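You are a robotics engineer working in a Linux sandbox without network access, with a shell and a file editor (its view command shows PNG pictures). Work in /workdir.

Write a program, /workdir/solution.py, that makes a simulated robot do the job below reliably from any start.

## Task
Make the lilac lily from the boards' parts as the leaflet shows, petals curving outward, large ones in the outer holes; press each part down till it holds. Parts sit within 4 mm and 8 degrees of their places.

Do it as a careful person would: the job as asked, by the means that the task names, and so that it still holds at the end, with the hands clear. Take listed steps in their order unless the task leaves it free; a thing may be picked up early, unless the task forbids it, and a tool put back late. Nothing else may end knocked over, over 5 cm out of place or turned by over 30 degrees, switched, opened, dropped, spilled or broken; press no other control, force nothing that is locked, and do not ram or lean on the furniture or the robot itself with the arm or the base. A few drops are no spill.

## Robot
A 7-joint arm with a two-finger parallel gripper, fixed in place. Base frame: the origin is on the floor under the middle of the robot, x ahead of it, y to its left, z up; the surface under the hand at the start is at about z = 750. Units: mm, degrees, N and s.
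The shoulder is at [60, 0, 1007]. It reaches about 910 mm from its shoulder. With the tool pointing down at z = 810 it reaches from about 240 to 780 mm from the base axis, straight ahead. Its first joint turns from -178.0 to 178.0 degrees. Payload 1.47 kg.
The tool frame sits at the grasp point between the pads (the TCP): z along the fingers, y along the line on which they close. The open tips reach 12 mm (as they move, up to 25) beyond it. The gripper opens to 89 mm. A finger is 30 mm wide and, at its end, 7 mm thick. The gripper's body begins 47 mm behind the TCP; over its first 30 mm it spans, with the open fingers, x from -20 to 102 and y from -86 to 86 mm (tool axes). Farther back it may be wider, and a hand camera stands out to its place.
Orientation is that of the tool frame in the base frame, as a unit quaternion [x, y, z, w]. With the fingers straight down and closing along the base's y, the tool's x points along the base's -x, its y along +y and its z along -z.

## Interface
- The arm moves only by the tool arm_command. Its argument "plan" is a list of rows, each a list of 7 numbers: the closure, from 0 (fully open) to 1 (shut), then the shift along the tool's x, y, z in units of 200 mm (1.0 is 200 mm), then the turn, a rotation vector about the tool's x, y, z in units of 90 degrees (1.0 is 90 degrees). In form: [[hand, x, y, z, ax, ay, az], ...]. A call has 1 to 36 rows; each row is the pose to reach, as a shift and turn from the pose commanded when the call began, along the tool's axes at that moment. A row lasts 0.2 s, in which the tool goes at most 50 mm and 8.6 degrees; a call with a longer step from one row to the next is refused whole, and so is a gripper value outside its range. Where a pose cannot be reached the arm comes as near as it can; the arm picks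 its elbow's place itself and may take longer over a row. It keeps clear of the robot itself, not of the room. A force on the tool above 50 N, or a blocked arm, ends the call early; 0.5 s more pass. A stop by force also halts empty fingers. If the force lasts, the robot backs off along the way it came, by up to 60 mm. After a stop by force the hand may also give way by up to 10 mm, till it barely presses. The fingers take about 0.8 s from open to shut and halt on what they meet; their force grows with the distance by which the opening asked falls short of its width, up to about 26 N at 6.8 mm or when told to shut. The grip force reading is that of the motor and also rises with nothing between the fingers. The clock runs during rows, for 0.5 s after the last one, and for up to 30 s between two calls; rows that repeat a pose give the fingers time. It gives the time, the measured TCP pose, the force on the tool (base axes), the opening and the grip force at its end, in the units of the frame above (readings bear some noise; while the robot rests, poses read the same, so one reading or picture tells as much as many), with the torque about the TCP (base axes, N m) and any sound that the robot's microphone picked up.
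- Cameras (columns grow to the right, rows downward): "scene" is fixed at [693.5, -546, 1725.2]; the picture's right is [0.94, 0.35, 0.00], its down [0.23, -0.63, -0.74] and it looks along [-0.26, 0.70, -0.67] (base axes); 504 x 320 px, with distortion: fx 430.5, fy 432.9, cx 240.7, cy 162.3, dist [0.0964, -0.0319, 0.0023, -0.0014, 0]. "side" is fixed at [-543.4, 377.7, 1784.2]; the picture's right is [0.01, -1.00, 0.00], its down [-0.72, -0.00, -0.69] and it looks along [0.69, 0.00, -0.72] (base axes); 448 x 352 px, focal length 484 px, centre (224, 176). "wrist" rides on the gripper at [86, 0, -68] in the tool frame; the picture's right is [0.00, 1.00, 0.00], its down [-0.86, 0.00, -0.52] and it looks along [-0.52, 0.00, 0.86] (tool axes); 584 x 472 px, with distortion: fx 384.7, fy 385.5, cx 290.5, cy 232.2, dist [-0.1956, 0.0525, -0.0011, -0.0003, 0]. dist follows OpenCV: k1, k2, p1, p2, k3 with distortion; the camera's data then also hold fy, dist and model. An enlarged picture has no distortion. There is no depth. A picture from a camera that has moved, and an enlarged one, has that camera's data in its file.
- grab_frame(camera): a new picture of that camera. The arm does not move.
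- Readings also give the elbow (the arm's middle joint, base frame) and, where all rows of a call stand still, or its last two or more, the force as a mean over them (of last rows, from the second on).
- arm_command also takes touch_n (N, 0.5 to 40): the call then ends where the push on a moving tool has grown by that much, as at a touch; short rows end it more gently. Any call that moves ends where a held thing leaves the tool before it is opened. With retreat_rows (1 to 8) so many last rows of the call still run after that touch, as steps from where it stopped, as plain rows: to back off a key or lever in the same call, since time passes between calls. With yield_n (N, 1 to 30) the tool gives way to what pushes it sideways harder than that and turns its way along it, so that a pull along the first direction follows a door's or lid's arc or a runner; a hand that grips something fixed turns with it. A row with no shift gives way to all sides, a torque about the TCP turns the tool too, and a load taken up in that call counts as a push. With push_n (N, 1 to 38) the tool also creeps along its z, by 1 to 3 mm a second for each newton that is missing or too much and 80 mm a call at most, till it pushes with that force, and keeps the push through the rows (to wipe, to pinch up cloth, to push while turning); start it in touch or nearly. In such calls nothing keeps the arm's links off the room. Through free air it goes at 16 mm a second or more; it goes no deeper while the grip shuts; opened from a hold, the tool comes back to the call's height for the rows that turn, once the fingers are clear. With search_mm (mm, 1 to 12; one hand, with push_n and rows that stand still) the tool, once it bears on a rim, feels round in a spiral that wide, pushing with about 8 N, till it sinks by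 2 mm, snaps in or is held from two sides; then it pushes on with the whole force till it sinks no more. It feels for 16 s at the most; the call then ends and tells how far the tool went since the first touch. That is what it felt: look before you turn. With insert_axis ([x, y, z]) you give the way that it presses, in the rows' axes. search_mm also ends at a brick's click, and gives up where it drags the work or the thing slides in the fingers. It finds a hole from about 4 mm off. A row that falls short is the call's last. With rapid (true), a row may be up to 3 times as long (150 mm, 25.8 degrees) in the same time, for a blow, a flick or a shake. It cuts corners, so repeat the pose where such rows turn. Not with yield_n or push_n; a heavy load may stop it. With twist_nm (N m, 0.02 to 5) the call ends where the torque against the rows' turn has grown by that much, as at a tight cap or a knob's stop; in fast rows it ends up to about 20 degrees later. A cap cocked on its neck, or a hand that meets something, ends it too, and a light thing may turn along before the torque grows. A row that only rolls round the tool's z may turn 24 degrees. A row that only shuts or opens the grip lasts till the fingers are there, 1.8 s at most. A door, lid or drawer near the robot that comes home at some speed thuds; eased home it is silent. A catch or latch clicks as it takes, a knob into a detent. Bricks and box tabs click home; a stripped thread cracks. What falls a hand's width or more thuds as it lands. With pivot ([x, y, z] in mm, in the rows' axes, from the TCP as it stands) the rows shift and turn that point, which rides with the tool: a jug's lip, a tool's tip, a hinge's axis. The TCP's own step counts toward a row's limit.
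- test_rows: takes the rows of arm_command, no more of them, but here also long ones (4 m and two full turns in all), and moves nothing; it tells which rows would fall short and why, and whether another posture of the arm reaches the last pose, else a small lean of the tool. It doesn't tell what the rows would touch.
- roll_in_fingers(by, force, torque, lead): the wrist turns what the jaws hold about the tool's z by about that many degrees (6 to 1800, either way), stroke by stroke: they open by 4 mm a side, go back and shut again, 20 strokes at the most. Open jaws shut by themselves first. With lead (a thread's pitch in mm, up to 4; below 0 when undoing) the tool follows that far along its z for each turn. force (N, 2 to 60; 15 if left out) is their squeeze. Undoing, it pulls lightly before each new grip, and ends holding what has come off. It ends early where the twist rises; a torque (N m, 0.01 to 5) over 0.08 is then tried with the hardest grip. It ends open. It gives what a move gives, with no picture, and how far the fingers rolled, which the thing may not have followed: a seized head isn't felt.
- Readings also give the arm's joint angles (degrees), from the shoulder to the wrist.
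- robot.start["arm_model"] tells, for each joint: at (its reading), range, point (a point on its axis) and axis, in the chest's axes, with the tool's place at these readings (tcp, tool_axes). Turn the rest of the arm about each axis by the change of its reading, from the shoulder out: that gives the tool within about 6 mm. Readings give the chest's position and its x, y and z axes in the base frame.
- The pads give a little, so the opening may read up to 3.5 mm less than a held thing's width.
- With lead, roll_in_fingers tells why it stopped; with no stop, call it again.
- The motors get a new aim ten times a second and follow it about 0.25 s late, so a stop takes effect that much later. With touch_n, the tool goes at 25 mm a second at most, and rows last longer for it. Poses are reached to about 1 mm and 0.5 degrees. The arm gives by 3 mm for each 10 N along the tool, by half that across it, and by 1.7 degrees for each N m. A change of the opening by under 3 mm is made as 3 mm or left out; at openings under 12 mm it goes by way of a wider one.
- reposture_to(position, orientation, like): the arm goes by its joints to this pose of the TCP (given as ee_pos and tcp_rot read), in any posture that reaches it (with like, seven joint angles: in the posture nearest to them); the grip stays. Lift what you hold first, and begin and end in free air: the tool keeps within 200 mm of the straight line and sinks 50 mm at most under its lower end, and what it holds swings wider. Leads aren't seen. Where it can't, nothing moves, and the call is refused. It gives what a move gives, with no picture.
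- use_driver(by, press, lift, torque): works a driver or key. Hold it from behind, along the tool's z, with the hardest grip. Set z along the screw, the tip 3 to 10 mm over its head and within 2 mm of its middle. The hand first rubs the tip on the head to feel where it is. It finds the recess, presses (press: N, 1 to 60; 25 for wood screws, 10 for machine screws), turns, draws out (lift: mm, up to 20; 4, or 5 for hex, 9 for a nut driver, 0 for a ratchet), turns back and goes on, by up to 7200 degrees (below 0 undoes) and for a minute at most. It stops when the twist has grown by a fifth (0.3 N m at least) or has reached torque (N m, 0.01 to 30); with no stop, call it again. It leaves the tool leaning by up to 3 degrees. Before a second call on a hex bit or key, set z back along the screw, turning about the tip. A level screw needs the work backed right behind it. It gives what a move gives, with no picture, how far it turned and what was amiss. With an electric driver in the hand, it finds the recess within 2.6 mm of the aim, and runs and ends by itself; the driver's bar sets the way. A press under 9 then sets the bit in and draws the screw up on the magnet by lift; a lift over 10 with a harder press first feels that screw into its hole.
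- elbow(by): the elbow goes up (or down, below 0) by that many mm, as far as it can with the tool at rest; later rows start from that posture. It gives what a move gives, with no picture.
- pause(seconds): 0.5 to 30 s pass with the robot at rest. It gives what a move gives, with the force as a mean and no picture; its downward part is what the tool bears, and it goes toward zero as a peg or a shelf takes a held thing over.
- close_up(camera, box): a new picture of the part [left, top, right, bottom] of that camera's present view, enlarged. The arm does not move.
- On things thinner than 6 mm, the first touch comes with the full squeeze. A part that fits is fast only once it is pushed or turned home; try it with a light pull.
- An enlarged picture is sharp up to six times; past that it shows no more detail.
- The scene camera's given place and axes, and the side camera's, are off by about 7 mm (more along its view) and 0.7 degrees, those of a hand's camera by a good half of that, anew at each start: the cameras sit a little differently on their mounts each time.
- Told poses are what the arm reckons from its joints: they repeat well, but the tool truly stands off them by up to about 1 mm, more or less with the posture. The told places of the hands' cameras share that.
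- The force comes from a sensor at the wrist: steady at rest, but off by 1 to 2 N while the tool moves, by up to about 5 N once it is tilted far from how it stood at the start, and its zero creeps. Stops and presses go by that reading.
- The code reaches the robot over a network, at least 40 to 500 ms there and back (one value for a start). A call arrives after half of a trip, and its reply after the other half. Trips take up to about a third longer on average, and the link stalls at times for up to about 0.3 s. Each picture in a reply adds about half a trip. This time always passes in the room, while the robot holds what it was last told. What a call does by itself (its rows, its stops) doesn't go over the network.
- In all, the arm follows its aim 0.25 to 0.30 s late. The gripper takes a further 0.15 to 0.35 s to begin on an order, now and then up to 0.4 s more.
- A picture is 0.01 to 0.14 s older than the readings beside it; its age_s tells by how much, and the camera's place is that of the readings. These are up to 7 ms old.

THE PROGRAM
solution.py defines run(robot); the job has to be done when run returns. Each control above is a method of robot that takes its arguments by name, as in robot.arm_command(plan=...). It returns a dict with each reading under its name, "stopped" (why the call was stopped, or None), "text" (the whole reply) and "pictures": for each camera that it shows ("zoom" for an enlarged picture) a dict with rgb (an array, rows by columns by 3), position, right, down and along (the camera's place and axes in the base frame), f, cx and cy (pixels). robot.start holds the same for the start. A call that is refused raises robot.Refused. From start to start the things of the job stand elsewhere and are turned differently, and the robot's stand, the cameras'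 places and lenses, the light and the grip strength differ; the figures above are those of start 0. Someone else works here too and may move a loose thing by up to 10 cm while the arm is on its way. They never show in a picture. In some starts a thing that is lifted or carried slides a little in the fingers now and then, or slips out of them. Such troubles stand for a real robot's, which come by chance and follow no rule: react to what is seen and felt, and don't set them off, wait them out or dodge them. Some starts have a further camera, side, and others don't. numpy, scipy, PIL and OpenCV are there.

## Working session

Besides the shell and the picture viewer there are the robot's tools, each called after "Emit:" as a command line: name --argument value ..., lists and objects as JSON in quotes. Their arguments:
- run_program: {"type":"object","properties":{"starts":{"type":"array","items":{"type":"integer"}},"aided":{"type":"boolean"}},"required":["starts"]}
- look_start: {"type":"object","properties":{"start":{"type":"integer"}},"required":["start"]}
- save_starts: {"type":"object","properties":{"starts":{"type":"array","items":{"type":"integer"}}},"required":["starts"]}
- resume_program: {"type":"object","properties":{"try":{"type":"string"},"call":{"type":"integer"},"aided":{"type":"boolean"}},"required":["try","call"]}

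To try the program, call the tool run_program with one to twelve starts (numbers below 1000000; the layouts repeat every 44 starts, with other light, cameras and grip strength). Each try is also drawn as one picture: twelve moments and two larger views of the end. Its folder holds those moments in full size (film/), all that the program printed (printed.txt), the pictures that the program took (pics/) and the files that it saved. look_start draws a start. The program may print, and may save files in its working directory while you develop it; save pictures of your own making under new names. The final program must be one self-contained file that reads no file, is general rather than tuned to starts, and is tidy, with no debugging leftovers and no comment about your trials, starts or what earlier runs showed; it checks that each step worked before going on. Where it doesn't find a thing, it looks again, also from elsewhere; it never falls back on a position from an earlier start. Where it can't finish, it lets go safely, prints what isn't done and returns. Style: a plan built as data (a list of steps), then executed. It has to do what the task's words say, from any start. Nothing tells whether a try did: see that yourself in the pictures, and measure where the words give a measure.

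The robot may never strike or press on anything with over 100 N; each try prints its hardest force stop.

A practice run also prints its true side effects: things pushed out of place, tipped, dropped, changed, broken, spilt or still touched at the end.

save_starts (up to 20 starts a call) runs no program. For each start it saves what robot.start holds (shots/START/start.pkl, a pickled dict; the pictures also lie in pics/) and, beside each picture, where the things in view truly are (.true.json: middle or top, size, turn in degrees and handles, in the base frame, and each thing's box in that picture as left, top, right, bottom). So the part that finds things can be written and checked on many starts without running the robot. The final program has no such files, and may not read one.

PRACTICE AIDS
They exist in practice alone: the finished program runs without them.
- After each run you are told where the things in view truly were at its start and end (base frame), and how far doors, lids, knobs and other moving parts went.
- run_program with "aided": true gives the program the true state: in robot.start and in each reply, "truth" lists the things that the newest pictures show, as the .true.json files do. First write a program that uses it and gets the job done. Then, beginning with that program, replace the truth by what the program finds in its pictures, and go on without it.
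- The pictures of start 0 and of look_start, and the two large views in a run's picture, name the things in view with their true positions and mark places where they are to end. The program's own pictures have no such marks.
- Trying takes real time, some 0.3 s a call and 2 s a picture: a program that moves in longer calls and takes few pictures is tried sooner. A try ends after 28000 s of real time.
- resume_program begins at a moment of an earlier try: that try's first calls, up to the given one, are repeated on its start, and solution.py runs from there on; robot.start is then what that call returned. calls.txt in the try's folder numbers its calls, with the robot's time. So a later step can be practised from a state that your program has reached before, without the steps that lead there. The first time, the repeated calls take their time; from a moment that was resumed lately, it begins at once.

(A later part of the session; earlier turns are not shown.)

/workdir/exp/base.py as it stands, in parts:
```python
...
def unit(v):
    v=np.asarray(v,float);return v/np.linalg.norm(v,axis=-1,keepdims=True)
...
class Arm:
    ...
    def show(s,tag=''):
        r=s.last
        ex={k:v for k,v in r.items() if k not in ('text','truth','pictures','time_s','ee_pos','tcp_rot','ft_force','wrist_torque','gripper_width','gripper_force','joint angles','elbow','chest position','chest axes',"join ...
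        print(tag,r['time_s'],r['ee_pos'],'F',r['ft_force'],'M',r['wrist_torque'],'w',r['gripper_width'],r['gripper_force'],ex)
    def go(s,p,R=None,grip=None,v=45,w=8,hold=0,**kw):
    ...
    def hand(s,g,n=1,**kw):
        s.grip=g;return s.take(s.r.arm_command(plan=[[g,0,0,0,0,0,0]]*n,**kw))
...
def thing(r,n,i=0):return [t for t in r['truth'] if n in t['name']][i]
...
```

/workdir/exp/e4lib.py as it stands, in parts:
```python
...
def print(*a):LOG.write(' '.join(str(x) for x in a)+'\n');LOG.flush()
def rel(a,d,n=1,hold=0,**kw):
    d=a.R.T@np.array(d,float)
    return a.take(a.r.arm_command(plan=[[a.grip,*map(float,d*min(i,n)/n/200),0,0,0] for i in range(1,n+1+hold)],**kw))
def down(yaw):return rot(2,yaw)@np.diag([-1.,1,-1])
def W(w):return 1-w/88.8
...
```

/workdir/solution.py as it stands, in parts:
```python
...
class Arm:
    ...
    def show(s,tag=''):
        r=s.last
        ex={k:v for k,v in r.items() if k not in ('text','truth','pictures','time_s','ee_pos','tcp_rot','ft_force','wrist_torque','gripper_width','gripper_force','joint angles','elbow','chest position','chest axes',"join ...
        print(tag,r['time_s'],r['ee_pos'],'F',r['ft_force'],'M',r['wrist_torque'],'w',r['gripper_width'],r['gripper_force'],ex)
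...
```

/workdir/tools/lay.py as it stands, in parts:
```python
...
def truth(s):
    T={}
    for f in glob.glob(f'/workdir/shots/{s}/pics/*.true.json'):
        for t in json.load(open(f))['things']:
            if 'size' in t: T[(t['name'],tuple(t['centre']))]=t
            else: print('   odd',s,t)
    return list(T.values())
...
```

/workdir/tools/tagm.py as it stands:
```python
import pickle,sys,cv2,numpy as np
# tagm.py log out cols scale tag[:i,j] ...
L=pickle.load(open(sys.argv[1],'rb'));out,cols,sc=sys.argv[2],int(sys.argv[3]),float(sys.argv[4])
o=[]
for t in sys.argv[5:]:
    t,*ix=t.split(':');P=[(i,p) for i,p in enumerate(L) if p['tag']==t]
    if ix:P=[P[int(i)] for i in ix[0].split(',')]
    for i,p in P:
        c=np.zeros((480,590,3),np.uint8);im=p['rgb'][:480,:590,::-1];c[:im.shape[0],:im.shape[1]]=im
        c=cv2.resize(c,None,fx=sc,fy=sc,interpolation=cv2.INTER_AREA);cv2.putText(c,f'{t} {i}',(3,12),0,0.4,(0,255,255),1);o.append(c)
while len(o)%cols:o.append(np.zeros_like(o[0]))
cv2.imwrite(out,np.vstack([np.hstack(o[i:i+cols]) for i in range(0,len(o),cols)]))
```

View /workdir/view/m.png

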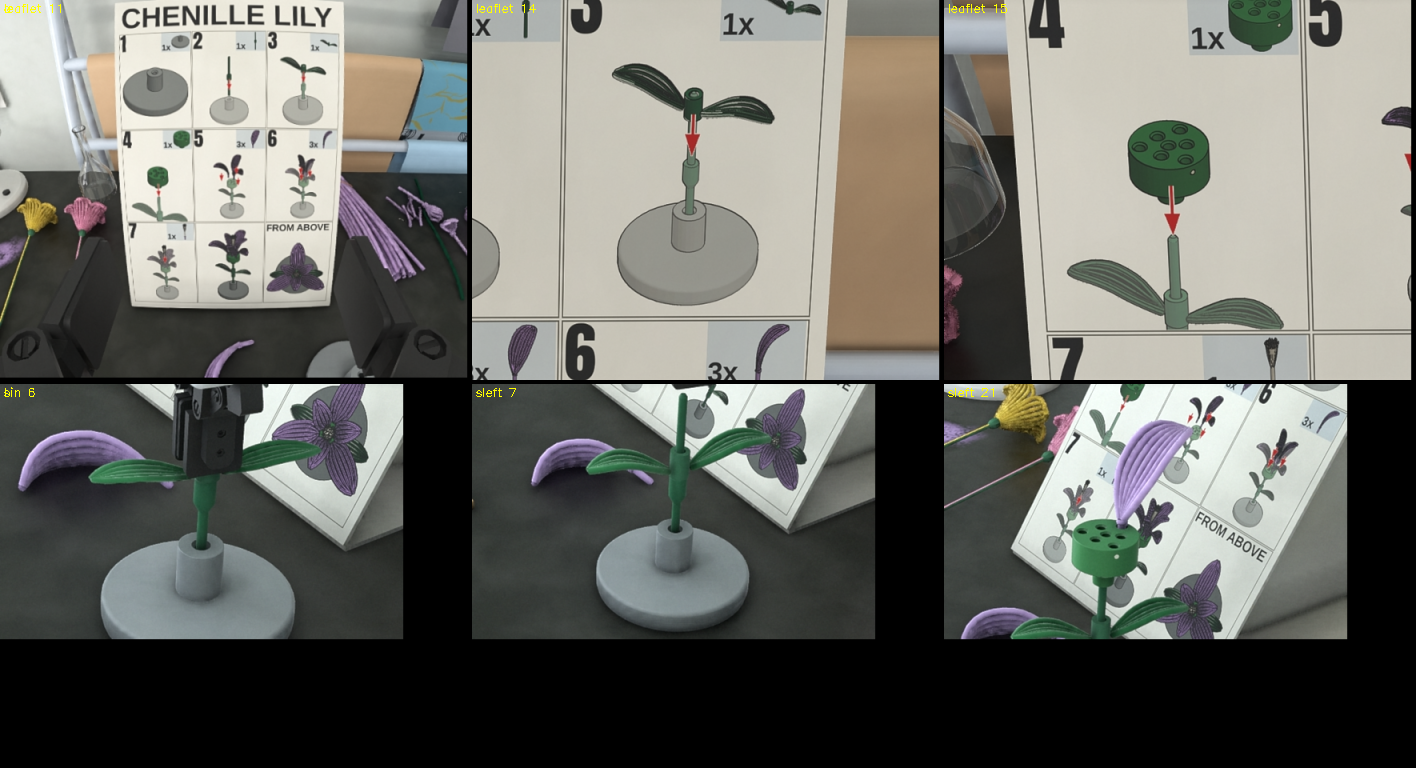

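```bash
cd /workdir && cat > exp/e7.py <<'E'
def run(robot):
    a=Arm(robot);a.grip=W(13)
    def tr(tag):
        t=thing(robot.grab_frame(camera='wrist'),'leaf pair');a.show(tag);print('   ',t['centre'],t['yaw'],t['size'])
    tr('start')
    rel(a,[0,0,8],4,touch_n=3);tr('pull')
    rel(a,[0,0,-12],4,touch_n=3);tr('down')
    for f in (4,8):
        rel(a,[0,0,0],6,push_n=f);tr('push %d'%f)
    rel(a,[0,0,10],5);tr('pull')
    a.hand(W(10));tr('grip 10')
    rel(a,[0,0,4],4);tr('pull')
    rel(a,[0,0,-16],6,touch_n=6);tr('down')
    for f in (8,14):
        rel(a,[0,0,0],6,push_n=f);tr('push %d'%f)
    rel(a,[0,0,8],5);tr('pull')
E
cat exp/base.py exp/vis.py exp/e4lib.py exp/e7.py > solution.py
```

```text
(no output)
```

Emit:
resume_program --try "runs/009_start24" --call 51 --aided true

```text
start 24: the program ran to its end; ended at 114 s after 23 calls; force stops 0; side effects: lily stem is still touched; lily leaves is still touched; picture: runs/014_start24/film.png
truly, at the start (base frame, mm): iron stem holder middle [511.0, 370.0, 775.0], turned -87.0 degrees; green leaf pair middle [649.0, 221.0, 762.0], turned -34.0 degrees; large lily petal middle [185.0, 545.0, 796.0], turned -44.0 degrees; large lily petal middle [239.0, 493.0, 796.0], turned -44.0 degrees; large lily petal middle [425.0, 484.0, 757.0], turned 118.0 degrees; small lily petal middle [87.0, 501.0, 753.0], turned 147.0 degrees; small lily petal middle [277.0, 412.0, 802.0], turned -27.0 degrees; small lily petal middle [193.0, 335.0, 770.0], turned 82.0 degrees; taped lily stem middle [560.0, 237.0, 828.0], turned -45.0 degrees; green lily calyx middle [757.0, 113.0, 769.0], turned -151.0 degrees; white lily stamen bunch middle [619.0, 74.0, 811.0], turned -45.0 degrees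; stem board middle [597.0, 152.0, 768.0], turned -45.0 degrees; petal board middle [206.0, 458.0, 763.0], turned -44.0 degrees; lily leaflet middle [569.0, 638.0, 926.0], turned -44.0 degrees
truly, at the end (base frame, mm): iron stem holder middle [511.0, 370.0, 775.0], turned -87.0 degrees; green leaf pair middle [511.0, 370.0, 858.0], turned 32.0 degrees; large lily petal middle [185.0, 545.0, 796.0], turned -44.0 degrees; large lily petal middle [239.0, 493.0, 796.0], turned -44.0 degrees; large lily petal middle [425.0, 484.0, 757.0], turned 118.0 degrees; small lily petal middle [87.0, 501.0, 753.0], turned 147.0 degrees; small lily petal middle [277.0, 412.0, 802.0], turned -27.0 degrees; small lily petal middle [193.0, 335.0, 770.0], turned 82.0 degrees; taped lily stem middle [511.0, 370.0, 840.0], turned -44.0 degrees; green lily calyx middle [757.0, 113.0, 769.0], turned -151.0 degrees; white lily stamen bunch middle [619.0, 74.0, 811.0], turned -45.0 degrees; stem board middle [597.0, 153.0, 768.0], turned -45.0 degrees; lily leaflet middle [569.0, 638.0, 926.0], turned -44.0 degrees; lilac pipe cleaner middle [761.0, 529.0, 778.0]; lilac pipe cleaner middle [758.0, 531.0, 768.0]; lilac pipe cleaner middle [749.0, 540.0, 759.0]
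```

```bash
cd /workdir && cut -c1-170 $(ls -d runs/* | tail -1)/log.txt
```

```text
start [510.4, 370.0, 875.7] F [0.0, 0.3, 0.8] w 13.2 0.8 ['stopped in row 26: the force on the tool changed by as much as was ask']
    [511.0, 370.0, 857.0] 32.0 [137.0, 23.0, 25.0]
pull [510.5, 369.7, 884.3] F [-0.1, 0.7, 0.1] w 13.2 1.1 []
    [511.0, 369.0, 866.0] 33.0 [137.0, 23.0, 25.0]
down [510.7, 369.5, 872.3] F [-0.3, 0.3, 1.7] w 13.2 0.7 []
    [511.0, 370.0, 857.0] 32.0 [137.0, 23.0, 25.0]
push 4 [510.7, 369.8, 868.4] F [0.0, -0.1, 2.0] w 13.6 1.1 []
    [511.0, 370.0, 857.0] 32.0 [137.0, 23.0, 25.0]
push 8 [511.0, 370.3, 863.6] F [-0.2, -0.6, 8.7] w 13.2 0.5 []
    [511.0, 370.0, 857.0] 32.0 [137.0, 23.0, 25.0]
pull [510.7, 369.8, 869.2] F [-0.1, -0.1, 0.2] w 13.2 0.6 []
    [511.0, 370.0, 863.0] 32.0 [137.0, 23.0, 25.0]
grip 10 [510.9, 369.6, 869.0] F [-0.1, 0.1, 0.3] w 20.0 0.2 ['stopped in row 1: the held thing left the tool; the commanded pose is ']
    [511.0, 370.0, 857.0] 32.0 [137.0, 23.0, 25.0]
pull [510.4, 369.8, 873.4] F [-0.5, 1.4, -0.4] w 11.2 6.9 ['stopped in row 4: the held thing left the tool; the commanded pose is ']
    [511.0, 370.0, 857.0] 32.0 [137.0, 23.0, 25.0]
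down [510.8, 370.2, 869.9] F [-0.3, 0.2, -0.2] w 11.2 3.6 ['stopped in row 4: the force on the tool changed by as much as was aske']
    [511.0, 370.0, 857.0] 32.0 [137.0, 23.0, 25.0]
push 8 [510.8, 370.4, 868.6] F [-0.9, -1.0, 8.6] w 11.2 3.5 []
    [511.0, 370.0, 857.0] 32.0 [137.0, 23.0, 25.0]
push 14 [511.0, 370.7, 868.2] F [-2.2, -2.8, 13.4] w 11.2 3.8 []
    [511.0, 370.0, 857.0] 32.0 [137.0, 23.0, 25.0]
pull [510.7, 370.4, 868.6] F [1.2, 0.6, 2.4] w 11.2 4.1 []
    [511.0, 370.0, 858.0] 32.0 [137.0, 23.0, 25.0]
```

```bash
cd /workdir && cat > exp/e7.py <<'E'
def run(robot):
    a=Arm(robot);a.grip=W(30)
    def tr(tag):
        t=thing(robot.grab_frame(camera='wrist'),'leaf pair');a.show(tag);print('   ',t['centre'],t['yaw'],t['size'])
    tr('start');R=down(30)
    a.go([*H,879],R,v=10,hold=1);a.hand(W(13));tr('grip')
    rel(a,[0,0,6],4);tr('pull')
    rel(a,[0,0,-7],4);tr('down')
    a.hand(W(24));a.go([*H,879],R,v=10,hold=1);a.hand(W(8));tr('grip 8')
    for f in (5,10,15,20,28):
        rel(a,[0,0,0],6,push_n=f);tr('push %d'%f)
    a.go([*H,879],R,v=3,hold=1);tr('back')
    rel(a,[0,0,5],5);tr('pull')
    print(a.last['text'])
E
cat exp/base.py exp/vis.py exp/e4lib.py exp/e7.py > solution.py
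```

```text
(no output)
```

Emit:
resume_program --try "runs/009_start24" --call 67 --aided true

```text
start 24: the program ran to its end; ended at 148 s after 26 calls; force stops 0; side effects: lily stem is still touched; lily leaves is still touched; picture: runs/015_start24/film.png
truly, at the start (base frame, mm): iron stem holder middle [511.0, 370.0, 775.0], turned -87.0 degrees; green leaf pair middle [649.0, 221.0, 762.0], turned -34.0 degrees; large lily petal middle [185.0, 545.0, 796.0], turned -44.0 degrees; large lily petal middle [239.0, 493.0, 796.0], turned -44.0 degrees; large lily petal middle [425.0, 484.0, 757.0], turned 118.0 degrees; small lily petal middle [87.0, 501.0, 753.0], turned 147.0 degrees; small lily petal middle [277.0, 412.0, 802.0], turned -27.0 degrees; small lily petal middle [193.0, 335.0, 770.0], turned 82.0 degrees; taped lily stem middle [560.0, 237.0, 828.0], turned -45.0 degrees; green lily calyx middle [757.0, 113.0, 769.0], turned -151.0 degrees; white lily stamen bunch middle [619.0, 74.0, 811.0], turned -45.0 degrees; stem board middle [597.0, 152.0, 768.0], turned -45.0 degrees; petal board middle [206.0, 458.0, 763.0], turned -44.0 degrees; lily leaflet middle [569.0, 638.0, 926.0], turned -44.0 degrees
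truly, at the end (base frame, mm): iron stem holder middle [511.0, 370.0, 775.0], turned -87.0 degrees; green leaf pair middle [510.0, 369.0, 858.0], turned 28.0 degrees; large lily petal middle [185.0, 545.0, 796.0], turned -44.0 degrees; large lily petal middle [239.0, 493.0, 796.0], turned -44.0 degrees; large lily petal middle [425.0, 484.0, 757.0], turned 118.0 degrees; small lily petal middle [87.0, 501.0, 753.0], turned 147.0 degrees; small lily petal middle [277.0, 412.0, 802.0], turned -27.0 degrees; small lily petal middle [193.0, 335.0, 770.0], turned 82.0 degrees; taped lily stem middle [510.0, 370.0, 840.0], turned -44.0 degrees; green lily calyx middle [757.0, 113.0, 769.0], turned -151.0 degrees; white lily stamen bunch middle [619.0, 74.0, 811.0], turned -45.0 degrees; stem board middle [597.0, 153.0, 768.0], turned -45.0 degrees; lily leaflet middle [569.0, 638.0, 926.0], turned -44.0 degrees; lilac pipe cleaner middle [761.0, 529.0, 778.0]; lilac pipe cleaner middle [758.0, 531.0, 768.0]; lilac pipe cleaner middle [752.0, 538.0, 763.0]
```

```bash
cd /workdir && cut -c1-170 $(ls -d runs/* | tail -1)/log.txt
```

```text
start [510.5, 369.9, 952.7] F [0.0, 0.1, -0.1] w 29.6 0.1 ['4.59 times; it has an f, cx and cy of its own']
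    [511.0, 371.0, 857.0] 32.0 [137.0, 23.0, 25.0]
grip [510.3, 370.1, 879.0] F [0.0, 0.1, 0.2] w 13.2 0.6 []
    [511.0, 370.0, 857.0] 31.0 [137.0, 23.0, 25.0]
pull [510.2, 370.0, 884.8] F [0.1, 0.1, 0.3] w 13.2 1.0 []
    [511.0, 370.0, 863.0] 31.0 [137.0, 23.0, 25.0]
down [510.2, 370.2, 878.5] F [0.0, -0.2, 1.7] w 13.2 0.3 []
    [511.0, 370.0, 857.0] 31.0 [137.0, 23.0, 25.0]
grip 8 [510.3, 370.2, 879.0] F [-0.3, 0.0, 0.3] w 10.4 13.4 []
    [511.0, 370.0, 857.0] 31.0 [137.0, 23.0, 25.0]
push 5 [510.2, 370.3, 879.0] F [-1.2, -1.6, 5.2] w 10.8 12.6 []
    [511.0, 370.0, 857.0] 31.0 [137.0, 23.0, 25.0]
push 10 [510.4, 370.4, 879.0] F [-2.4, -2.4, 9.9] w 10.4 13.1 []
    [511.0, 371.0, 857.0] 31.0 [137.0, 23.0, 25.0]
push 15 [510.7, 370.8, 878.1] F [-2.6, -3.5, 13.9] w 10.4 13.2 []
    [511.0, 371.0, 857.0] 31.0 [137.0, 23.0, 25.0]
push 20 [511.7, 371.5, 873.2] F [-1.3, -2.4, 15.7] w 10.4 14.1 []
    [511.0, 371.0, 857.0] 31.0 [137.0, 23.0, 25.0]
push 28 [512.6, 372.0, 868.9] F [-2.7, -4.8, 26.9] w 10.8 13.5 []
    [511.0, 371.0, 857.0] 30.0 [137.0, 23.0, 25.0]
back [512.0, 371.2, 868.7] F [5.1, 4.1, 9.7] w 10.8 13.6 []
    [511.0, 370.0, 857.0] 29.0 [137.0, 23.0, 25.0]
pull [511.8, 370.5, 869.0] F [5.5, 5.7, 2.7] w 10.8 13.8 []
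    [510.0, 369.0, 858.0] 28.0 [137.0, 23.0, 25.0]
time_s: 147.4
ee_pos: [511.8, 370.5, 869.0]
tcp_rot: [-0.258, 0.966, 0.001, -0.001]
ft_force: [5.5, 5.7, 2.7]
wrist_torque: [0.12, -0.1, 0.0]
gripper_width: 10.8
gripper_force: 13.8
joint angles: [-11.3, 52.6, 70.8, 93.2, -51.6, 72.9, -140.5]
elbow: [308.0, 0.9, 1170.9]
joints allow a turn about the tool's z of: [340.0, -40.0]
chest position: [0.1, 0.2, 1006.9]
chest axes: [[1.0, 0.0, -0.0001], [0.0, 1.0, -0.0001], [0.0001, 0.0001, 1.0]]
```

```bash
cd /workdir
python - <<'E'
exec(open('/workdir/exp/base.py').read());exec(open('/workdir/exp/vis.py').read())
L=pickle.load(open('/workdir/runs/004_start24/log.pkl','rb'))
for i,p in enumerate(L[:11]):print(i,p['tag'],p['w'],p['R'].T@unit(p['p']-p['position']),round(np.linalg.norm(p['p']-p['position'])/p['f'],3),p['rgb'].shape)
E
python tools/tagm.py runs/004_start24/log.pkl view/m.png 4 .8 grip:0,2,4,6,1 fing
```

```text
0 grip 88.8 [1. 0. 0.] 0.502 (319, 504, 3)
1 grip 26.4 [1. 0. 0.] 0.502 (319, 504, 3)
2 grip 0.0 [1. 0. 0.] 0.502 (319, 504, 3)
3 grip 0.0 [1. 0. 0.] 0.772 (319, 504, 3)
4 grip 0.0 [-0.  1.  0.] 0.502 (319, 504, 3)
5 grip 0.0 [-0.  1.  0.] 0.772 (319, 504, 3)
6 grip 0.0 [-1.   -0.    0.01] 0.502 (319, 504, 3)
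7 grip 0.0 [-1.   -0.    0.01] 0.772 (319, 504, 3)
8 fing 0.0 [-0.79  0.    0.61] 0.287 (472, 584, 3)
9 fing 18.0 [-0.79 -0.    0.61] 0.286 (472, 584, 3)
10 fing 52.8 [-0.79 -0.    0.61] 0.286 (472, 584, 3)
```

View /workdir/view/m.png

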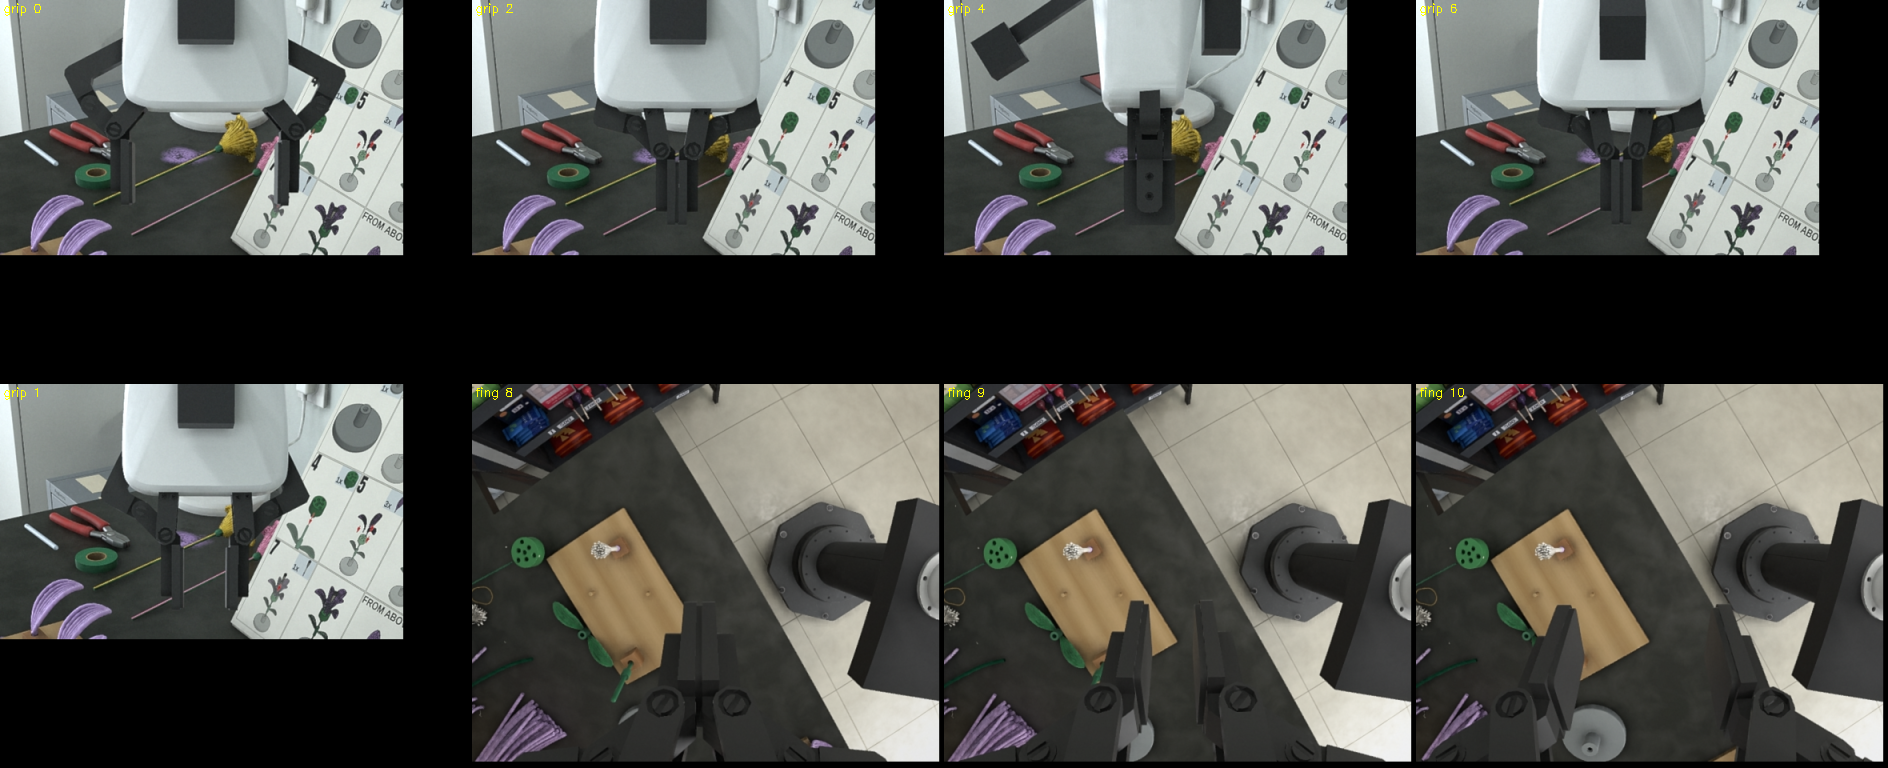

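```bash
mkdir -p /workdir/src /workdir/dev && cd /workdir && cat > src/10_geometry.py <<'E'
"""Builds the chenille lily: stem, leaf pair, calyx, large petals, small petals, stamens.

Every thing is found by fitting its shape to the wrist camera's pictures. A part that cannot go
home in the grip that it can be picked up with is first stood up elsewhere and gripped anew.
Poses are 4 x 4 matrices in the base frame; units are mm, degrees and N.
"""
from collections import namedtuple
from itertools import product

import cv2
import numpy as np
from scipy.spatial import cKDTree
from scipy.spatial.transform import Rotation

# ---------------------------------------------------------------- geometry

TABLE = 750.0
X, Y, Z = np.eye(3)


def length(v):
    return np.linalg.norm(v, axis=-1)


def unit(v):
    return np.asarray(v, float) / (length(v)[..., None] + 1e-12)


def spin(axis, degrees):
    """The turn about axis 0, 1 or 2; an array of angles gives an array of poses."""
    a = np.radians(np.asarray(degrees, float))
    i, j = (axis + 1) % 3, (axis + 2) % 3
    pose = np.zeros(a.shape + (4, 4))
    pose[..., axis, axis] = pose[..., 3, 3] = 1
    pose[..., i, i] = pose[..., j, j] = np.cos(a)
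    pose[..., j, i] = np.sin(a)
    pose[..., i, j] = -pose[..., j, i]
    return pose


def shift(offset):
    return frame(np.eye(3), offset)


def frame(axes, origin=(0, 0, 0)):
    pose = np.eye(4)
    pose[:3, :3], pose[:3, 3] = axes, origin
    return pose


def twist(motion):
    """The pose for a shift (first three numbers) and a rotation vector (last three)."""
    return frame(Rotation.from_rotvec(motion[3:6], degrees=True).as_matrix(), motion[:3])


def untwist(pose):
    return np.r_[pose[:3, 3], Rotation.from_matrix(pose[:3, :3]).as_rotvec(degrees=True)]


def about(point, motion):
    return shift(point) @ motion @ shift(-np.asarray(point))


def aligning(a, b):
    """The least turn that takes direction a to direction b."""
    axis = np.cross(a, b) + 1e-9 * X
    return twist(np.r_[0, 0, 0, unit(axis) * between(a, b)])


def between(a, b):
    return np.degrees(np.arccos(np.clip((unit(a) * unit(b)).sum(-1), -1, 1)))


def turn_between(a, b):
    trace = (a[..., :3, :3] * b[..., :3, :3]).sum((-1, -2))
    return np.degrees(np.arccos(np.clip((trace - 1) / 2, -1, 1)))


def heading(v):
    return np.degrees(np.arctan2(v[..., 1], v[..., 0]))


def wrap(degrees, period=360):
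    return (degrees + period / 2) % period - period / 2


def apply(pose, points):
    return np.asarray(points) @ pose[:3, :3].T + pose[:3, 3]


inverse = np.linalg.inv

# ---------------------------------------------------------------- the robot's shape

SHOULDER = np.array([60.0, 0, 1007])
UPPER_ARM = np.array([52.5, 0, 293])
FOREARM = np.array([-77.5, 0, 342.5])
HAND = np.array([-76, 0, 246.8])
JOINT_LOW = np.array([-130, -55, -110, 32, -172, -78, -172])
JOINT_HIGH = np.array([160, 105, 110, 162, 172, 145, 172])
OPEN = 88.8
CAMERA = shift([86.5, 0, -68]) @ spin(1, -31.1) @ spin(2, 90)


def forward(q):
    """The tool's pose, the elbow and the wrist for joint angles q, or for an array of them."""
    q = np.moveaxis(np.asarray(q, float), -1, 0)
    elbow = shift(SHOULDER) @ spin(2, q[0]) @ spin(1, q[1]) @ spin(2, q[2]) @ shift(UPPER_ARM)
    wrist = elbow @ spin(1, q[3]) @ shift(FOREARM)
    tool = wrist @ spin(2, q[4]) @ spin(1, q[5]) @ shift(HAND) @ spin(2, q[6] + 180)
    return tool, elbow[..., :3, 3], wrist[..., :3, 3]


def postures(tool):
    """Joint angles that reach a pose, sampled over the last joint."""
    q7 = np.arange(-164.0, 165, 2)
    hand = tool @ spin(2, -180 - q7)
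    reach = tool[:3, 3] - hand[:, :3, :3] @ HAND - SHOULDER
    bend = (length(reach) ** 2 - UPPER_ARM @ UPPER_ARM - FOREARM @ FOREARM) / (
        2 * length(UPPER_ARM) * length(FOREARM))
    q7, hand, reach, bend = (a[abs(bend) < 1] for a in (q7, hand, reach, bend))
    if not len(q7):
        return np.zeros((0, 7))
    q4 = np.degrees(np.arccos(bend)) + between(UPPER_ARM, FOREARM)
    in_forearm = spin(1, -q4)[:, :3, :3] @ UPPER_ARM + FOREARM
    in_hand = np.einsum("nji,nj->ni", hand[:, :3, :3], reach)
    cosine = in_forearm[:, 2] / np.hypot(in_hand[:, 0], in_hand[:, 2])
    found = []
    for wrist_side in (1, -1):
        q6 = wrap(np.degrees(wrist_side * np.arccos(cosine.clip(-1, 1))
                             - np.arctan2(in_hand[:, 0], in_hand[:, 2])))
        q5 = wrap(heading(in_forearm)
                  - heading(np.einsum("nij,nj->ni", spin(1, q6)[:, :3, :3], in_hand)))
        upper = hand @ spin(1, -q6) @ spin(2, -q5) @ spin(1, -q4)
        for side in (1, -1):
            q1, q2 = heading(side * upper[:, :3, 2]), side * between(upper[:, :3, 2], Z)
            q3 = heading(side * upper[:, 2, :2] * [-1, 1])
            found.append(np.c_[q1, q2, q3, q4, q5, q6, q7][abs(cosine) < 1])
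    q = np.vstack(found)
    return q[((q > JOINT_LOW) & (q < JOINT_HIGH)).all(1)]


def awkwardness(q):
    """A cost that is low with the elbow up and the joints well inside their ranges."""
    room = np.minimum(q - JOINT_LOW, JOINT_HIGH - q)
    return 0.5 * abs(q[..., 2]) + 0.1 * abs(q[..., 4]) + np.maximum(0, 18 - room).sum(-1)


def track(q, goal):
    """The joint angles that a straight move from q to the goal ends in, or None."""
    for _ in range(25):
        poses = forward(q + 0.01 * np.eye(8, 7, -1))[0]
        error = untwist(inverse(poses[0]) @ goal) / [17, 17, 17, 1, 1, 1]
        if length(error) < 0.03:
            return q if ((q > JOINT_LOW) & (q < JOINT_HIGH)).all() else None
        change = inverse(poses[0]) @ poses[1:] * 100
        slope = np.c_[change[:, :3, 3] / 17, np.degrees(change[:, [2, 0, 1], [1, 2, 0]])]
        step = slope @ np.linalg.solve(slope.T @ slope + 1e-4 * np.eye(6), error)
        q = q + step * min(1, 8 / abs(step).max())
    return None


def tip_depth(opening):
    return np.sqrt(55 ** 2 - (opening / 2 - 8.2) ** 2) - 30.2


def hand_boxes(opening):
    """The +y half of the hand as boxes in the tool frame, each with the room that it is given."""
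    y, z = opening / 2, tip_depth(opening)
    boxes = np.array([
        [-15, y, z - 38, 15, y + 6.5, z, 0],                  # pad
        [-8, y + 6, z - 42, 8, y + 13.5, z - 7, 0],           # finger
        [-14, y + 2, z - 75, 14, y + 20, z - 40, 1],          # knuckles
        [-12, y + 2, z - 75, 12, y + 28, z - 51, 1],
        [-7, 20, z - 98, 7, 0.8 * y + 55, z - 60, 2],         # outer link
        [-26, -50, -80, 26, 50, -47, 3],                      # body
        [-37, -52, -160, 37, 52, -80, 6],
        [-57, -17, -125, 0, 17, -80, 6],                      # plug
        [72, -17, -85, 101, 17, -57, 4],                      # camera
        [0, -17, -125, 114, 17, -76, 4]])
    return boxes[:, :3], boxes[:, 3:6], boxes[:, 6]


E
cat > src/20_shapes.py <<'E'
# ---------------------------------------------------------------- shapes

class Shape:
    """A body made of convex pieces, with points all over its skin and holes in its top."""

    def __init__(self):
        self.corners = np.zeros((0, 3))
        self.pieces = []
        self.skin = np.zeros((0, 3))
        self.holes = np.zeros((0, 3))

    def add(self, grid, skin):
        index = len(self.corners) + np.arange(grid.size // 3).reshape(grid.shape[:-1])
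        self.corners = np.vstack([self.corners, grid.reshape(-1, 3)])
        skin = np.vstack([self.skin, skin.reshape(-1, 3)])
        self.skin = skin[np.unique(np.round(skin / 2.5), axis=0, return_index=True)[1]]
        self.middle = self.skin.mean(0)
        return index

    def box(self, low, high, spacing=4):
        ticks = [np.linspace(a, b, int((b - a) / spacing) + 2) for a, b in zip(low, high)]
        grid = np.stack(np.meshgrid(*ticks), -1).reshape(-1, 3)
        outside = (grid == high).any(1) | (grid == low)[:, :2].any(1)
        self.pieces.append(self.add(np.array(list(product(*zip(low, high)))), grid[outside]))
        return self

    def turned(self, profile, sides=16):
        """A body of revolution about z from (radius, height) pairs."""
        def rings(radius, height, count):
            a = np.arange(count) * 2 * np.pi / count
            return np.stack([np.outer(radius, np.cos(a)), np.outer(radius, np.sin(a)),
                             np.outer(height, np.ones(count))], -1)

        radius, height = np.array(profile, float).T
        capped = np.c_[np.r_[0, radius, 0], np.r_[height[0], height, height[-1]]]
        fine = np.vstack([np.linspace(a, b, int(length(b - a) / 4) + 2)
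                          for a, b in zip(capped, capped[1:])])
        index = self.add(rings(radius * 2 / (1 + np.cos(np.pi / sides)), height, sides),
                         rings(*fine.T, sides))
        self.pieces += [index[k:k + 2].ravel() for k in range(len(radius) - 1)]
        return self

    def blade(self, blade, yaw=0):
        """A curved, cupped blade with round edges that grows upward and toward +y."""
        spine, normal = blade_spine(blade)
        width, across = np.array(blade.widths), np.linspace(-1, 1, 5)
        cup = blade.cup[0] * width + blade.cup[1] * width ** 2 / 10
        sheet = (spine[:, None] + np.outer(width, across)[..., None] * X
                 + np.outer(cup, across ** 2)[..., None] * normal[:, None])
        a = np.arange(8)[:, None] * np.pi / 4
        pile = 1.04 * blade.pile * (np.cos(a) * X + np.sin(a) * normal[:, None, None])
        grid = apply(spin(2, yaw), sheet[:, :, None] + pile)
        index = self.add(grid, np.vstack([grid, (grid[1:] + grid[:-1]) / 2])[:, :, ::2])
        self.pieces += [index[k:k + 2, j:j + 2].ravel()
                        for k in range(len(width) - 1) for j in range(4)]
        return self

    def drilled(self, holes):
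        self.holes = np.array(holes, float)
        return self

    def sample(self, count):
        """So many points, spread evenly over the skin."""
        chosen, distance = [], length(self.skin - self.middle)
        for _ in range(count):
            chosen.append(self.skin[distance.argmax()])
            reach = length(self.skin - chosen[-1])
            distance = np.minimum(distance, reach) if len(chosen) > 1 else reach
        return np.array(chosen)


Blade = namedtuple("Blade", "root length bend pile cup widths")


def blade_spine(blade):
    """Points along a blade's middle line, and the normals of its inner face there."""
    t = np.linspace(0, 1, 2 * len(blade.widths) - 1)
    lean = np.radians(np.polyval(blade.bend, t))
    steps = np.c_[0 * t, np.sin(lean), np.cos(lean)][1::2] * blade.length / (len(blade.widths) - 1)
    spine = np.cumsum(np.vstack([np.r_[0, blade.root], steps]), 0)
    return spine, np.c_[0 * t, -np.cos(lean), np.sin(lean)][::2]


LARGE_BLADE = Blade((-0.57, 22.23), 89.97, (66.87, 20.77, 23.71), 2.36, (0.31, 0.03),
                    (1.7, 5.7, 9.1, 11.9, 14.3, 15.5, 15.9, 16.2, 16.1, 14.8, 12.3, 8.0, 1.3))
SMALL_BLADE = Blade((-0.1, 23.6), 76.23, (83.29, -13.64, 9.53), 2.45, (0.36, -0.04),
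                    (1.7, 4.2, 6.4, 8.1, 9.8, 10.7, 10.9, 11.0, 11.0, 10.0, 8.4, 5.3, 0.8))
LEAF_BLADE = Blade((7.49, 4.0), 63.16, (44.64, 7.47, 59.24), 2.5, (0, 0.29),
                   (0, 2.9, 4.7, 6.4, 7.9, 8.6, 8.9, 9.0, 8.9, 8.0, 6.6, 4.3, 0.6))
PEG = [(1.9, 0), (2.7, 1), (2.7, 9), (2.7, 18.6), (3.9, 19.2), (3.9, 21.2), (2.7, 22)]


E
cat > src/25_kinds.py <<'E'
class Kind:
    def __init__(self, name, colour, shape):
        self.name, self.colour, self.shape = name, colour, shape


class Thing:
    def __init__(self, kind, pose):
        self.kind, self.pose = kind, pose

    @property
    def skin(self):
        return apply(self.pose, self.kind.shape.skin)


E
cat > src/40_arm.py <<'E'
# ---------------------------------------------------------------- free space

class Setback(Exception):
    """A step did not go as planned."""


class Space:
    """Tells how much room the hand, the arm and a carried part have among given points."""

    def __init__(self, points):
        self.points = points
        self.tree = cKDTree(points)

    def hand_room(self, tool, opening, sweep=0, closing=False):
        """With sweep, also on the way in along the tool's z; with closing, also between the pads."""
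        low, high, margin = hand_boxes(opening)
        up = tool[2, :3] * [1, -np.sign(tool[2, 1]), 1]
        room = (tool[2, 3] + np.minimum(low * up, high * up).sum(1) - TABLE - margin).min()
        if room < 0:
            return room
        low[:, 2] -= sweep
        if closing:
            low[0, 1] = -high[0, 1]
        local = (self.points - tool[:3, 3]) @ tool[:3, :3]
        local[:, 1] = abs(local[:, 1])
        local = local[((local > low.min(0) - 25) & (local < high.max(0) + 25)).all(1)].T
        gaps = np.maximum(low[:, :, None] - local, local - high[:, :, None]).max(1)
        return min(room, (gaps - margin[:, None]).min(initial=20))

    def arm_room(self, q):
        tool, elbow, wrist = forward(q)
        centres = np.stack([tool[..., :3, 3] - back * tool[..., :3, 2] for back in (180, 245)]
                           + [wrist + t * (elbow - wrist) for t in np.linspace(0, 1, 6)], -2)
        reach = self.tree.query(centres, distance_upper_bound=120)[0]
        radii = np.r_[52, 55, 70, 60, 70, 80, 90, 90]
        return (np.minimum(reach, centres[..., 2] - TABLE - 15) - radii).min(-1)

    def part_room(self, points):
        return min(self.tree.query(points, distance_upper_bound=40)[0].min(),
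                   points[:, 2].min() - TABLE)

    def posture(self, tool, near, then=()):
        """Good joint angles for a pose, from which straight moves reach the poses that follow."""
        options = postures(tool)
        if len(options):
            options = options[self.arm_room(options) > 12]
        cost = awkwardness(options) + 0.1 * abs(options - near).sum(1)
        for q in options[cost.argsort()[:9:4]]:
            end = q
            for goal in then:
                end = track(end, goal)
                if end is None or self.arm_room(end) < 5 or abs(end - q).max() > 60:
                    break
            else:
                return q
        return None

    def room_along(self, start, end, opening, load):
        q = np.linspace(start, end, int(abs(end - start).max() / 2.5) + 2)
        room = self.arm_room(q).min()
        for tool in forward(q)[0]:
            room = min(room, self.hand_room(tool, opening, closing=True))
            if load is not None:
                room = min(room, self.part_room(apply(tool, load)))
            if room < 0:
                break
        return room

    def route(self, start, end, opening, load):
        """Postures to go through, by the lowest way that has room."""
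        wanted = min(15, *(self.room_along(q, q, opening, load) - 2 for q in (start, end)))
        for level in (0, 170, 240, 310, 380, None):
            first, last = (tucked(q) if level is None else raised(q, TABLE + level)
                           for q in (start, end))
            for via in ([[]] if level == 0 else [[first], [last], [first, last]]):
                way = [start, *via, end]
                if all(self.room_along(a, b, opening, load) > wanted for a, b in zip(way, way[1:])):
                    return way[1:]
        return None


def raised(q, height):
    """The posture with the tool at least that high, drawn in as far as the reach demands."""
    tool = forward(q)[0]
    for inward in (0, 50, 110, 180):
        step = max(0, height - tool[2, 3]) * Z - inward * unit(tool[:3, 3] * [1, 1, 0])
        found = track(q, shift(step) @ tool)
        if found is not None:
            return found
    return q


def tucked(q):
    return np.array([heading(forward(q)[0][:3, 3] - SHOULDER), 0, 0, 90, 0, 90, q[6]])


# ---------------------------------------------------------------- the arm

class Arm:
    """The robot's controls, in poses of the base frame."""

    def __init__(self, robot):
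        self.robot = robot
        self.lens = robot.start["pictures"]["wrist"]
        self.read(robot.start)
        self.asked = self.opening

    def read(self, reply):
        self.reply = reply
        self.tool = frame(Rotation.from_quat(reply["tcp_rot"]).as_matrix(), reply["ee_pos"])
        self.joints = np.array(reply["joint angles"], float)
        self.force = np.array(reply["ft_force"], float)
        self.opening, self.squeeze = reply["gripper_width"], reply["gripper_force"]

    def rows(self, motions, **options):
        closure = float(np.clip(1 - self.asked / OPEN, 0, 1))
        plan = [[closure, *(motion / [200, 200, 200, 90, 90, 90]).tolist()] for motion in motions]
        self.read(self.robot.arm_command(plan=plan, **options))
        return not self.reply["stopped"]

    def fingers(self, opening):
        if opening != self.asked:
            self.asked = opening
            self.rows(np.zeros((1, 6)))

    def move(self, goal, step=30, **options):
        """Goes straight to a pose, by so many mm a row; tells whether nothing stopped it."""
        motion = untwist(inverse(self.tool) @ goal)
        count = int(min(36, max(length(motion[:3]) / step, length(motion[3:]) / 7.5) + 1))
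        return self.rows(np.outer(np.arange(1, count + 1) / count, motion), **options)

    def move_by(self, offset, step=30, **options):
        return self.move(shift(offset) @ self.tool, step, **options)

    def push(self, direction, force, rows=6):
        axis = (direction @ self.tool[:3, :3]).tolist()
        self.rows(np.zeros((rows, 6)), push_n=force, insert_axis=axis)

    def swing(self, q, splits=2):
        """Goes by the joints, in halves where the whole way is too curved or is refused."""
        if abs(q - self.joints).max() < 0.5:
            return True
        tools = forward(np.linspace(self.joints, q, 15))[0]
        path, goal = tools[:, :3, 3], tools[-1]
        sag = min(path[0, 2], path[-1, 2]) - path[:, 2].min()
        bow = length(path - np.linspace(path[0], path[-1], 15)).max()
        if sag < 35 and bow < 150:
            try:
                self.read(self.robot.reposture_to(
                    position=goal[:3, 3].tolist(), like=q.tolist(),
                    orientation=Rotation.from_matrix(goal[:3, :3]).as_quat().tolist()))
                return not self.reply["stopped"]
            except self.robot.Refused:
                pass
        if not splits:
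            return self.move(goal, 45)
        return self.swing((self.joints + q) / 2, splits - 1) and self.swing(q, splits - 1)

    def photograph(self, points=None):
        """An undistorted wrist picture, enlarged to the given points if there are any."""
        size = np.array(self.lens["rgb"].shape[1::-1])
        low, high = 0 * size, size
        if points is not None:
            seen = apply(inverse(self.tool @ CAMERA), points)
            rays = (seen[:, :2] / np.maximum(seen[:, 2:], 1)).clip(-1, 1)
            bulge = np.polyval([*self.lens["dist"][1::-1], 1], length(rays) ** 2)
            pixels = rays * bulge[:, None] * self.lens["f"] + [self.lens["cx"], self.lens["cy"]]
            low = (pixels.min(0) - 45).clip(0, size - 90)
            high = (pixels.max(0) + 45).clip(90, size)
        box = np.r_[low, high].astype(int).tolist()
        return self.robot.close_up(camera="wrist", box=box)["pictures"]["zoom"]


E
cat > dev/spy.py <<'E'


# ---- development only
import pickle as _pickle, time as _time
np.set_printoptions(precision=1,suppress=True,linewidth=200)
_LOG=open('log.txt','w');_NOW=[0,0]
def log(*a):_LOG.write('%4d %6.1f '%tuple(_NOW)+' '.join(('%.2f'%x if isinstance(x,float) else str(x)) for x in a)+'\n');_LOG.flush()
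class Spy:
    def __init__(s,robot):
        s.r=robot;s.Refused=robot.Refused;s.start=dict(robot.start);s.truth={};s.f=open('replies.pkl','wb')
        if 'wrist' not in s.start.get('pictures',{}):
            s.start['pictures']={c:robot.grab_frame(camera=c)['pictures'][c] for c in ('wrist','scene')}
        s.keep('start',{},s.start)
    def keep(s,name,kw,r):
        _pickle.dump((name,kw,dict(r)),s.f);s.f.flush()
        for t in r.get('truth') or []:s.truth[t['name'],tuple(t['centre'])]=t
    def __getattr__(s,name):
        def call(**kw):
            t=_NOW[1]
            try:r=getattr(s.r,name)(**kw)
            except s.Refused as e:
                log('  ! refused',name,str(e)[:150],np.array(kw.get('like',[])),'from',s.q);_pickle.dump((name,kw,str(e)),s.f);raise
            _NOW[0]+=1;_NOW[1]=r.get('time_s',t);s.keep(name,kw,r)
            if name=='reposture_to':log('  . swing',np.array(r['joint angles']),'dq %.0f'%abs(np.array(kw['like'])-s.q).max(),'dt %.1f'%(_NOW[1]-t),'off %.0f'%abs(np.array(kw['like'])-r['joint angles']).max(),r['stopped'] or '')
            if name=='arm_command':log('  . rows',len(kw['plan']),{k:v for k,v in kw.items() if k not in('plan','insert_axis')},np.array(r['ee_pos']),'F',np.array(r['ft_force']),'w',r['gripper_width'],r['gripper_force'],r.get('heard') or '',(r['stopped'] or '')[:60],'SHORT' if 'out of reach' in r['text'] else '')
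            if 'joint angles' in r:s.q=np.array(r['joint angles'])
            return r
        if name=='q':return np.array(s.start['joint angles'])
        return call
E
cat > dev/collect.py <<'E'
def viewpoints(point,distance,tool,seen):
    az,el,roll=np.array(list(product(range(0,360,30),(82,70,58,46),range(0,360,30)))).T
    cameras=shift(point)@spin(2,az)@spin(1,270-el)@spin(2,roll)@shift(-distance*Z)
    tools=cameras@inverse(CAMERA)
    cost=between(tools[:,:3,2],-Z)+0.2*turn_between(tools,tool)
    for d in seen:cost+=4*np.maximum(0,48-between(cameras[:,:3,2],d))
    return tools[cost.argsort()]
def run(robot):
    robot=Spy(robot);arm=Arm(robot)
    poles=[np.linspace([*p['position'][:2],700],p['position'],60) for n,p in robot.start['pictures'].items() if n!='wrist']
    space=Space(np.vstack(poles))
    def go(q):
        way=space.route(arm.joints,q,OPEN,None)
        if way is None:return False
        for w in way:arm.swing(w)
        return True
    azs=(-20,15,50)
    if heading(arm.tool[:3,3])>15:azs=azs[::-1]
    for az in azs:
        tool=spin(2,az)@shift([340,0,1230])@spin(1,152)@spin(2,90)@inverse(CAMERA)
        q=space.posture(tool,arm.joints);log('over',az,tool[:3,3],tool[:3,2],q)
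        if q is not None and go(q):arm.photograph()
    T=lambda n:[t for t in robot.truth.values() if n in t['name']][0]
    pts=poles[:]
    for n in('petal board','stem board','holder'):
        t=T(n);pts.append(apply(shift([*t['centre'][:2],750])@spin(2,t['yaw']),Shape().box([-150,-120,0],[150,120,150],15).skin))
    t=T('leaflet');pts.append(apply(shift([*t['centre'][:2],750])@spin(2,t['yaw'])@shift([0,-121,0])@spin(0,-30),Shape().box([-150,0,0],[150,10,420],15).skin))
    space=Space(np.vstack(pts))
    zones=[('petal board',400,3),('holder',330,1),('stem board',400,3)]
    if azs[-1]<0:zones=zones[::-1]
    for n,dist,k in zones:
        seen=[]
        for i in range(k):
            t0=_time.time()
            for tool in viewpoints(np.r_[T(n)['centre'][:2],770],dist,arm.tool,seen):
                q=space.posture(tool,arm.joints)
                if q is not None and space.hand_room(tool,OPEN)>15 and go(q):break
            seen.append((arm.tool@CAMERA)[:3,2]);log(n,arm.tool[:3,3],'dir',100*seen[-1],'cpu+move %.1f'%(_time.time()-t0));arm.photograph()
E
cat src/10_geometry.py src/20_shapes.py src/40_arm.py dev/spy.py dev/collect.py > solution.py
cat > /tmp/t.py <<'E'
exec(open('/workdir/solution.py').read())
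import time
q=np.array([59.6, -10.2, 0.3, 121.7, 0.0, 68.4, -120.1]);T=forward(q)[0];print(T);print((T@CAMERA)*100)
t=time.time();P=postures(T);print(len(P),time.time()-t,abs(forward(P)[0]-T).max())
t=time.time();print(track(q,shift([50,0,-100])@T),time.time()-t)
tool=spin(2,15)@shift([340,0,1230])@spin(1,152)@spin(2,90)@inverse(CAMERA);print(tool)
s=Shape().turned(PEG).blade(LARGE_BLADE);print(len(s.skin),np.ptp(s.skin,axis=0))
sp=Space(apply(shift([300,400,750]),Shape().box([-150,-120,0],[150,120,150],5).skin));print(len(sp.points))
t=time.time();print(sp.hand_room(shift([0,0,-80])@T,30),time.time()-t)
t=time.time();q1=sp.posture(tool,q);print(q1,time.time()-t)
t=time.time();print(sp.route(q,q1,OPEN,None),time.time()-t)
print(viewpoints(np.array([300,400,770]),400,T,[])[0])
E
cd /tmp && python t.py
```

```text
[[  -1.     0.     0.   272.3]
 [   0.     1.     0.   366.2]
 [  -0.     0.    -1.  1004.6]
 [   0.     0.     0.     1. ]]
[[     0.      85.5     51.8  18570.1]
 [   100.      -0.1      0.1  36612.5]
 [     0.1     51.8    -85.5 107243.4]
 [     0.       0.       0.     100. ]]
53 0.0009589195251464844 4.701178113464266e-09
[  57.2    0.6   -2.8  127.1   -0.    52.2 -125.6] 0.0013387203216552734
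[[  -1.    -0.3   -0.1  408.3]
 [  -0.3    1.    -0.   109.4]
 [   0.1   -0.    -1.  1157.4]
 [   0.     0.     0.     1. ]]
508 [37.3 71.6 76.8]
9920
0.15886033272922973 0.001436471939086914
[  68.1  -22.5  -37.8  101.4  -12.8   99.6 -164. ] 0.0010962486267089844
[array([  68.1,  -22.5,  -37.8,  101.4,  -12.8,   99.6, -164. ])] 0.008972406387329102
[[  -1.     0.     0.   175.6]
 [   0.     1.    -0.   400. ]
 [  -0.    -0.    -1.  1042.6]
 [   0.     0.     0.     1. ]]
```

```bash
cd /workdir && sed -i 's/shift(\[340,0,1230\])@spin(1,152)@spin(2,90)/shift([450,0,1230])@spin(1,170)@spin(2,-90)/' dev/collect.py /tmp/t.py && cat src/10_geometry.py src/20_shapes.py src/40_arm.py dev/spy.py dev/collect.py > solution.py && cd /tmp && python t.py | sed -n '11,20p'
```

```text
[[   0.7    0.3    0.6  414.9]
 [   0.2   -1.     0.2  111.2]
 [   0.7   -0.    -0.8 1121.9]
 [   0.     0.     0.     1. ]]
508 [37.3 71.6 76.8]
9920
0.15886033272922973 0.0013937950134277344
[ 17.2 -51.7   0.9 149.8  -2.   40.8   4. ] 0.0010976791381835938
[array([ 17.2, -51.7,   0.9, 149.8,  -2. ,  40.8,   4. ])] 0.01749444007873535
[[  -1.     0.     0.   175.6]
```

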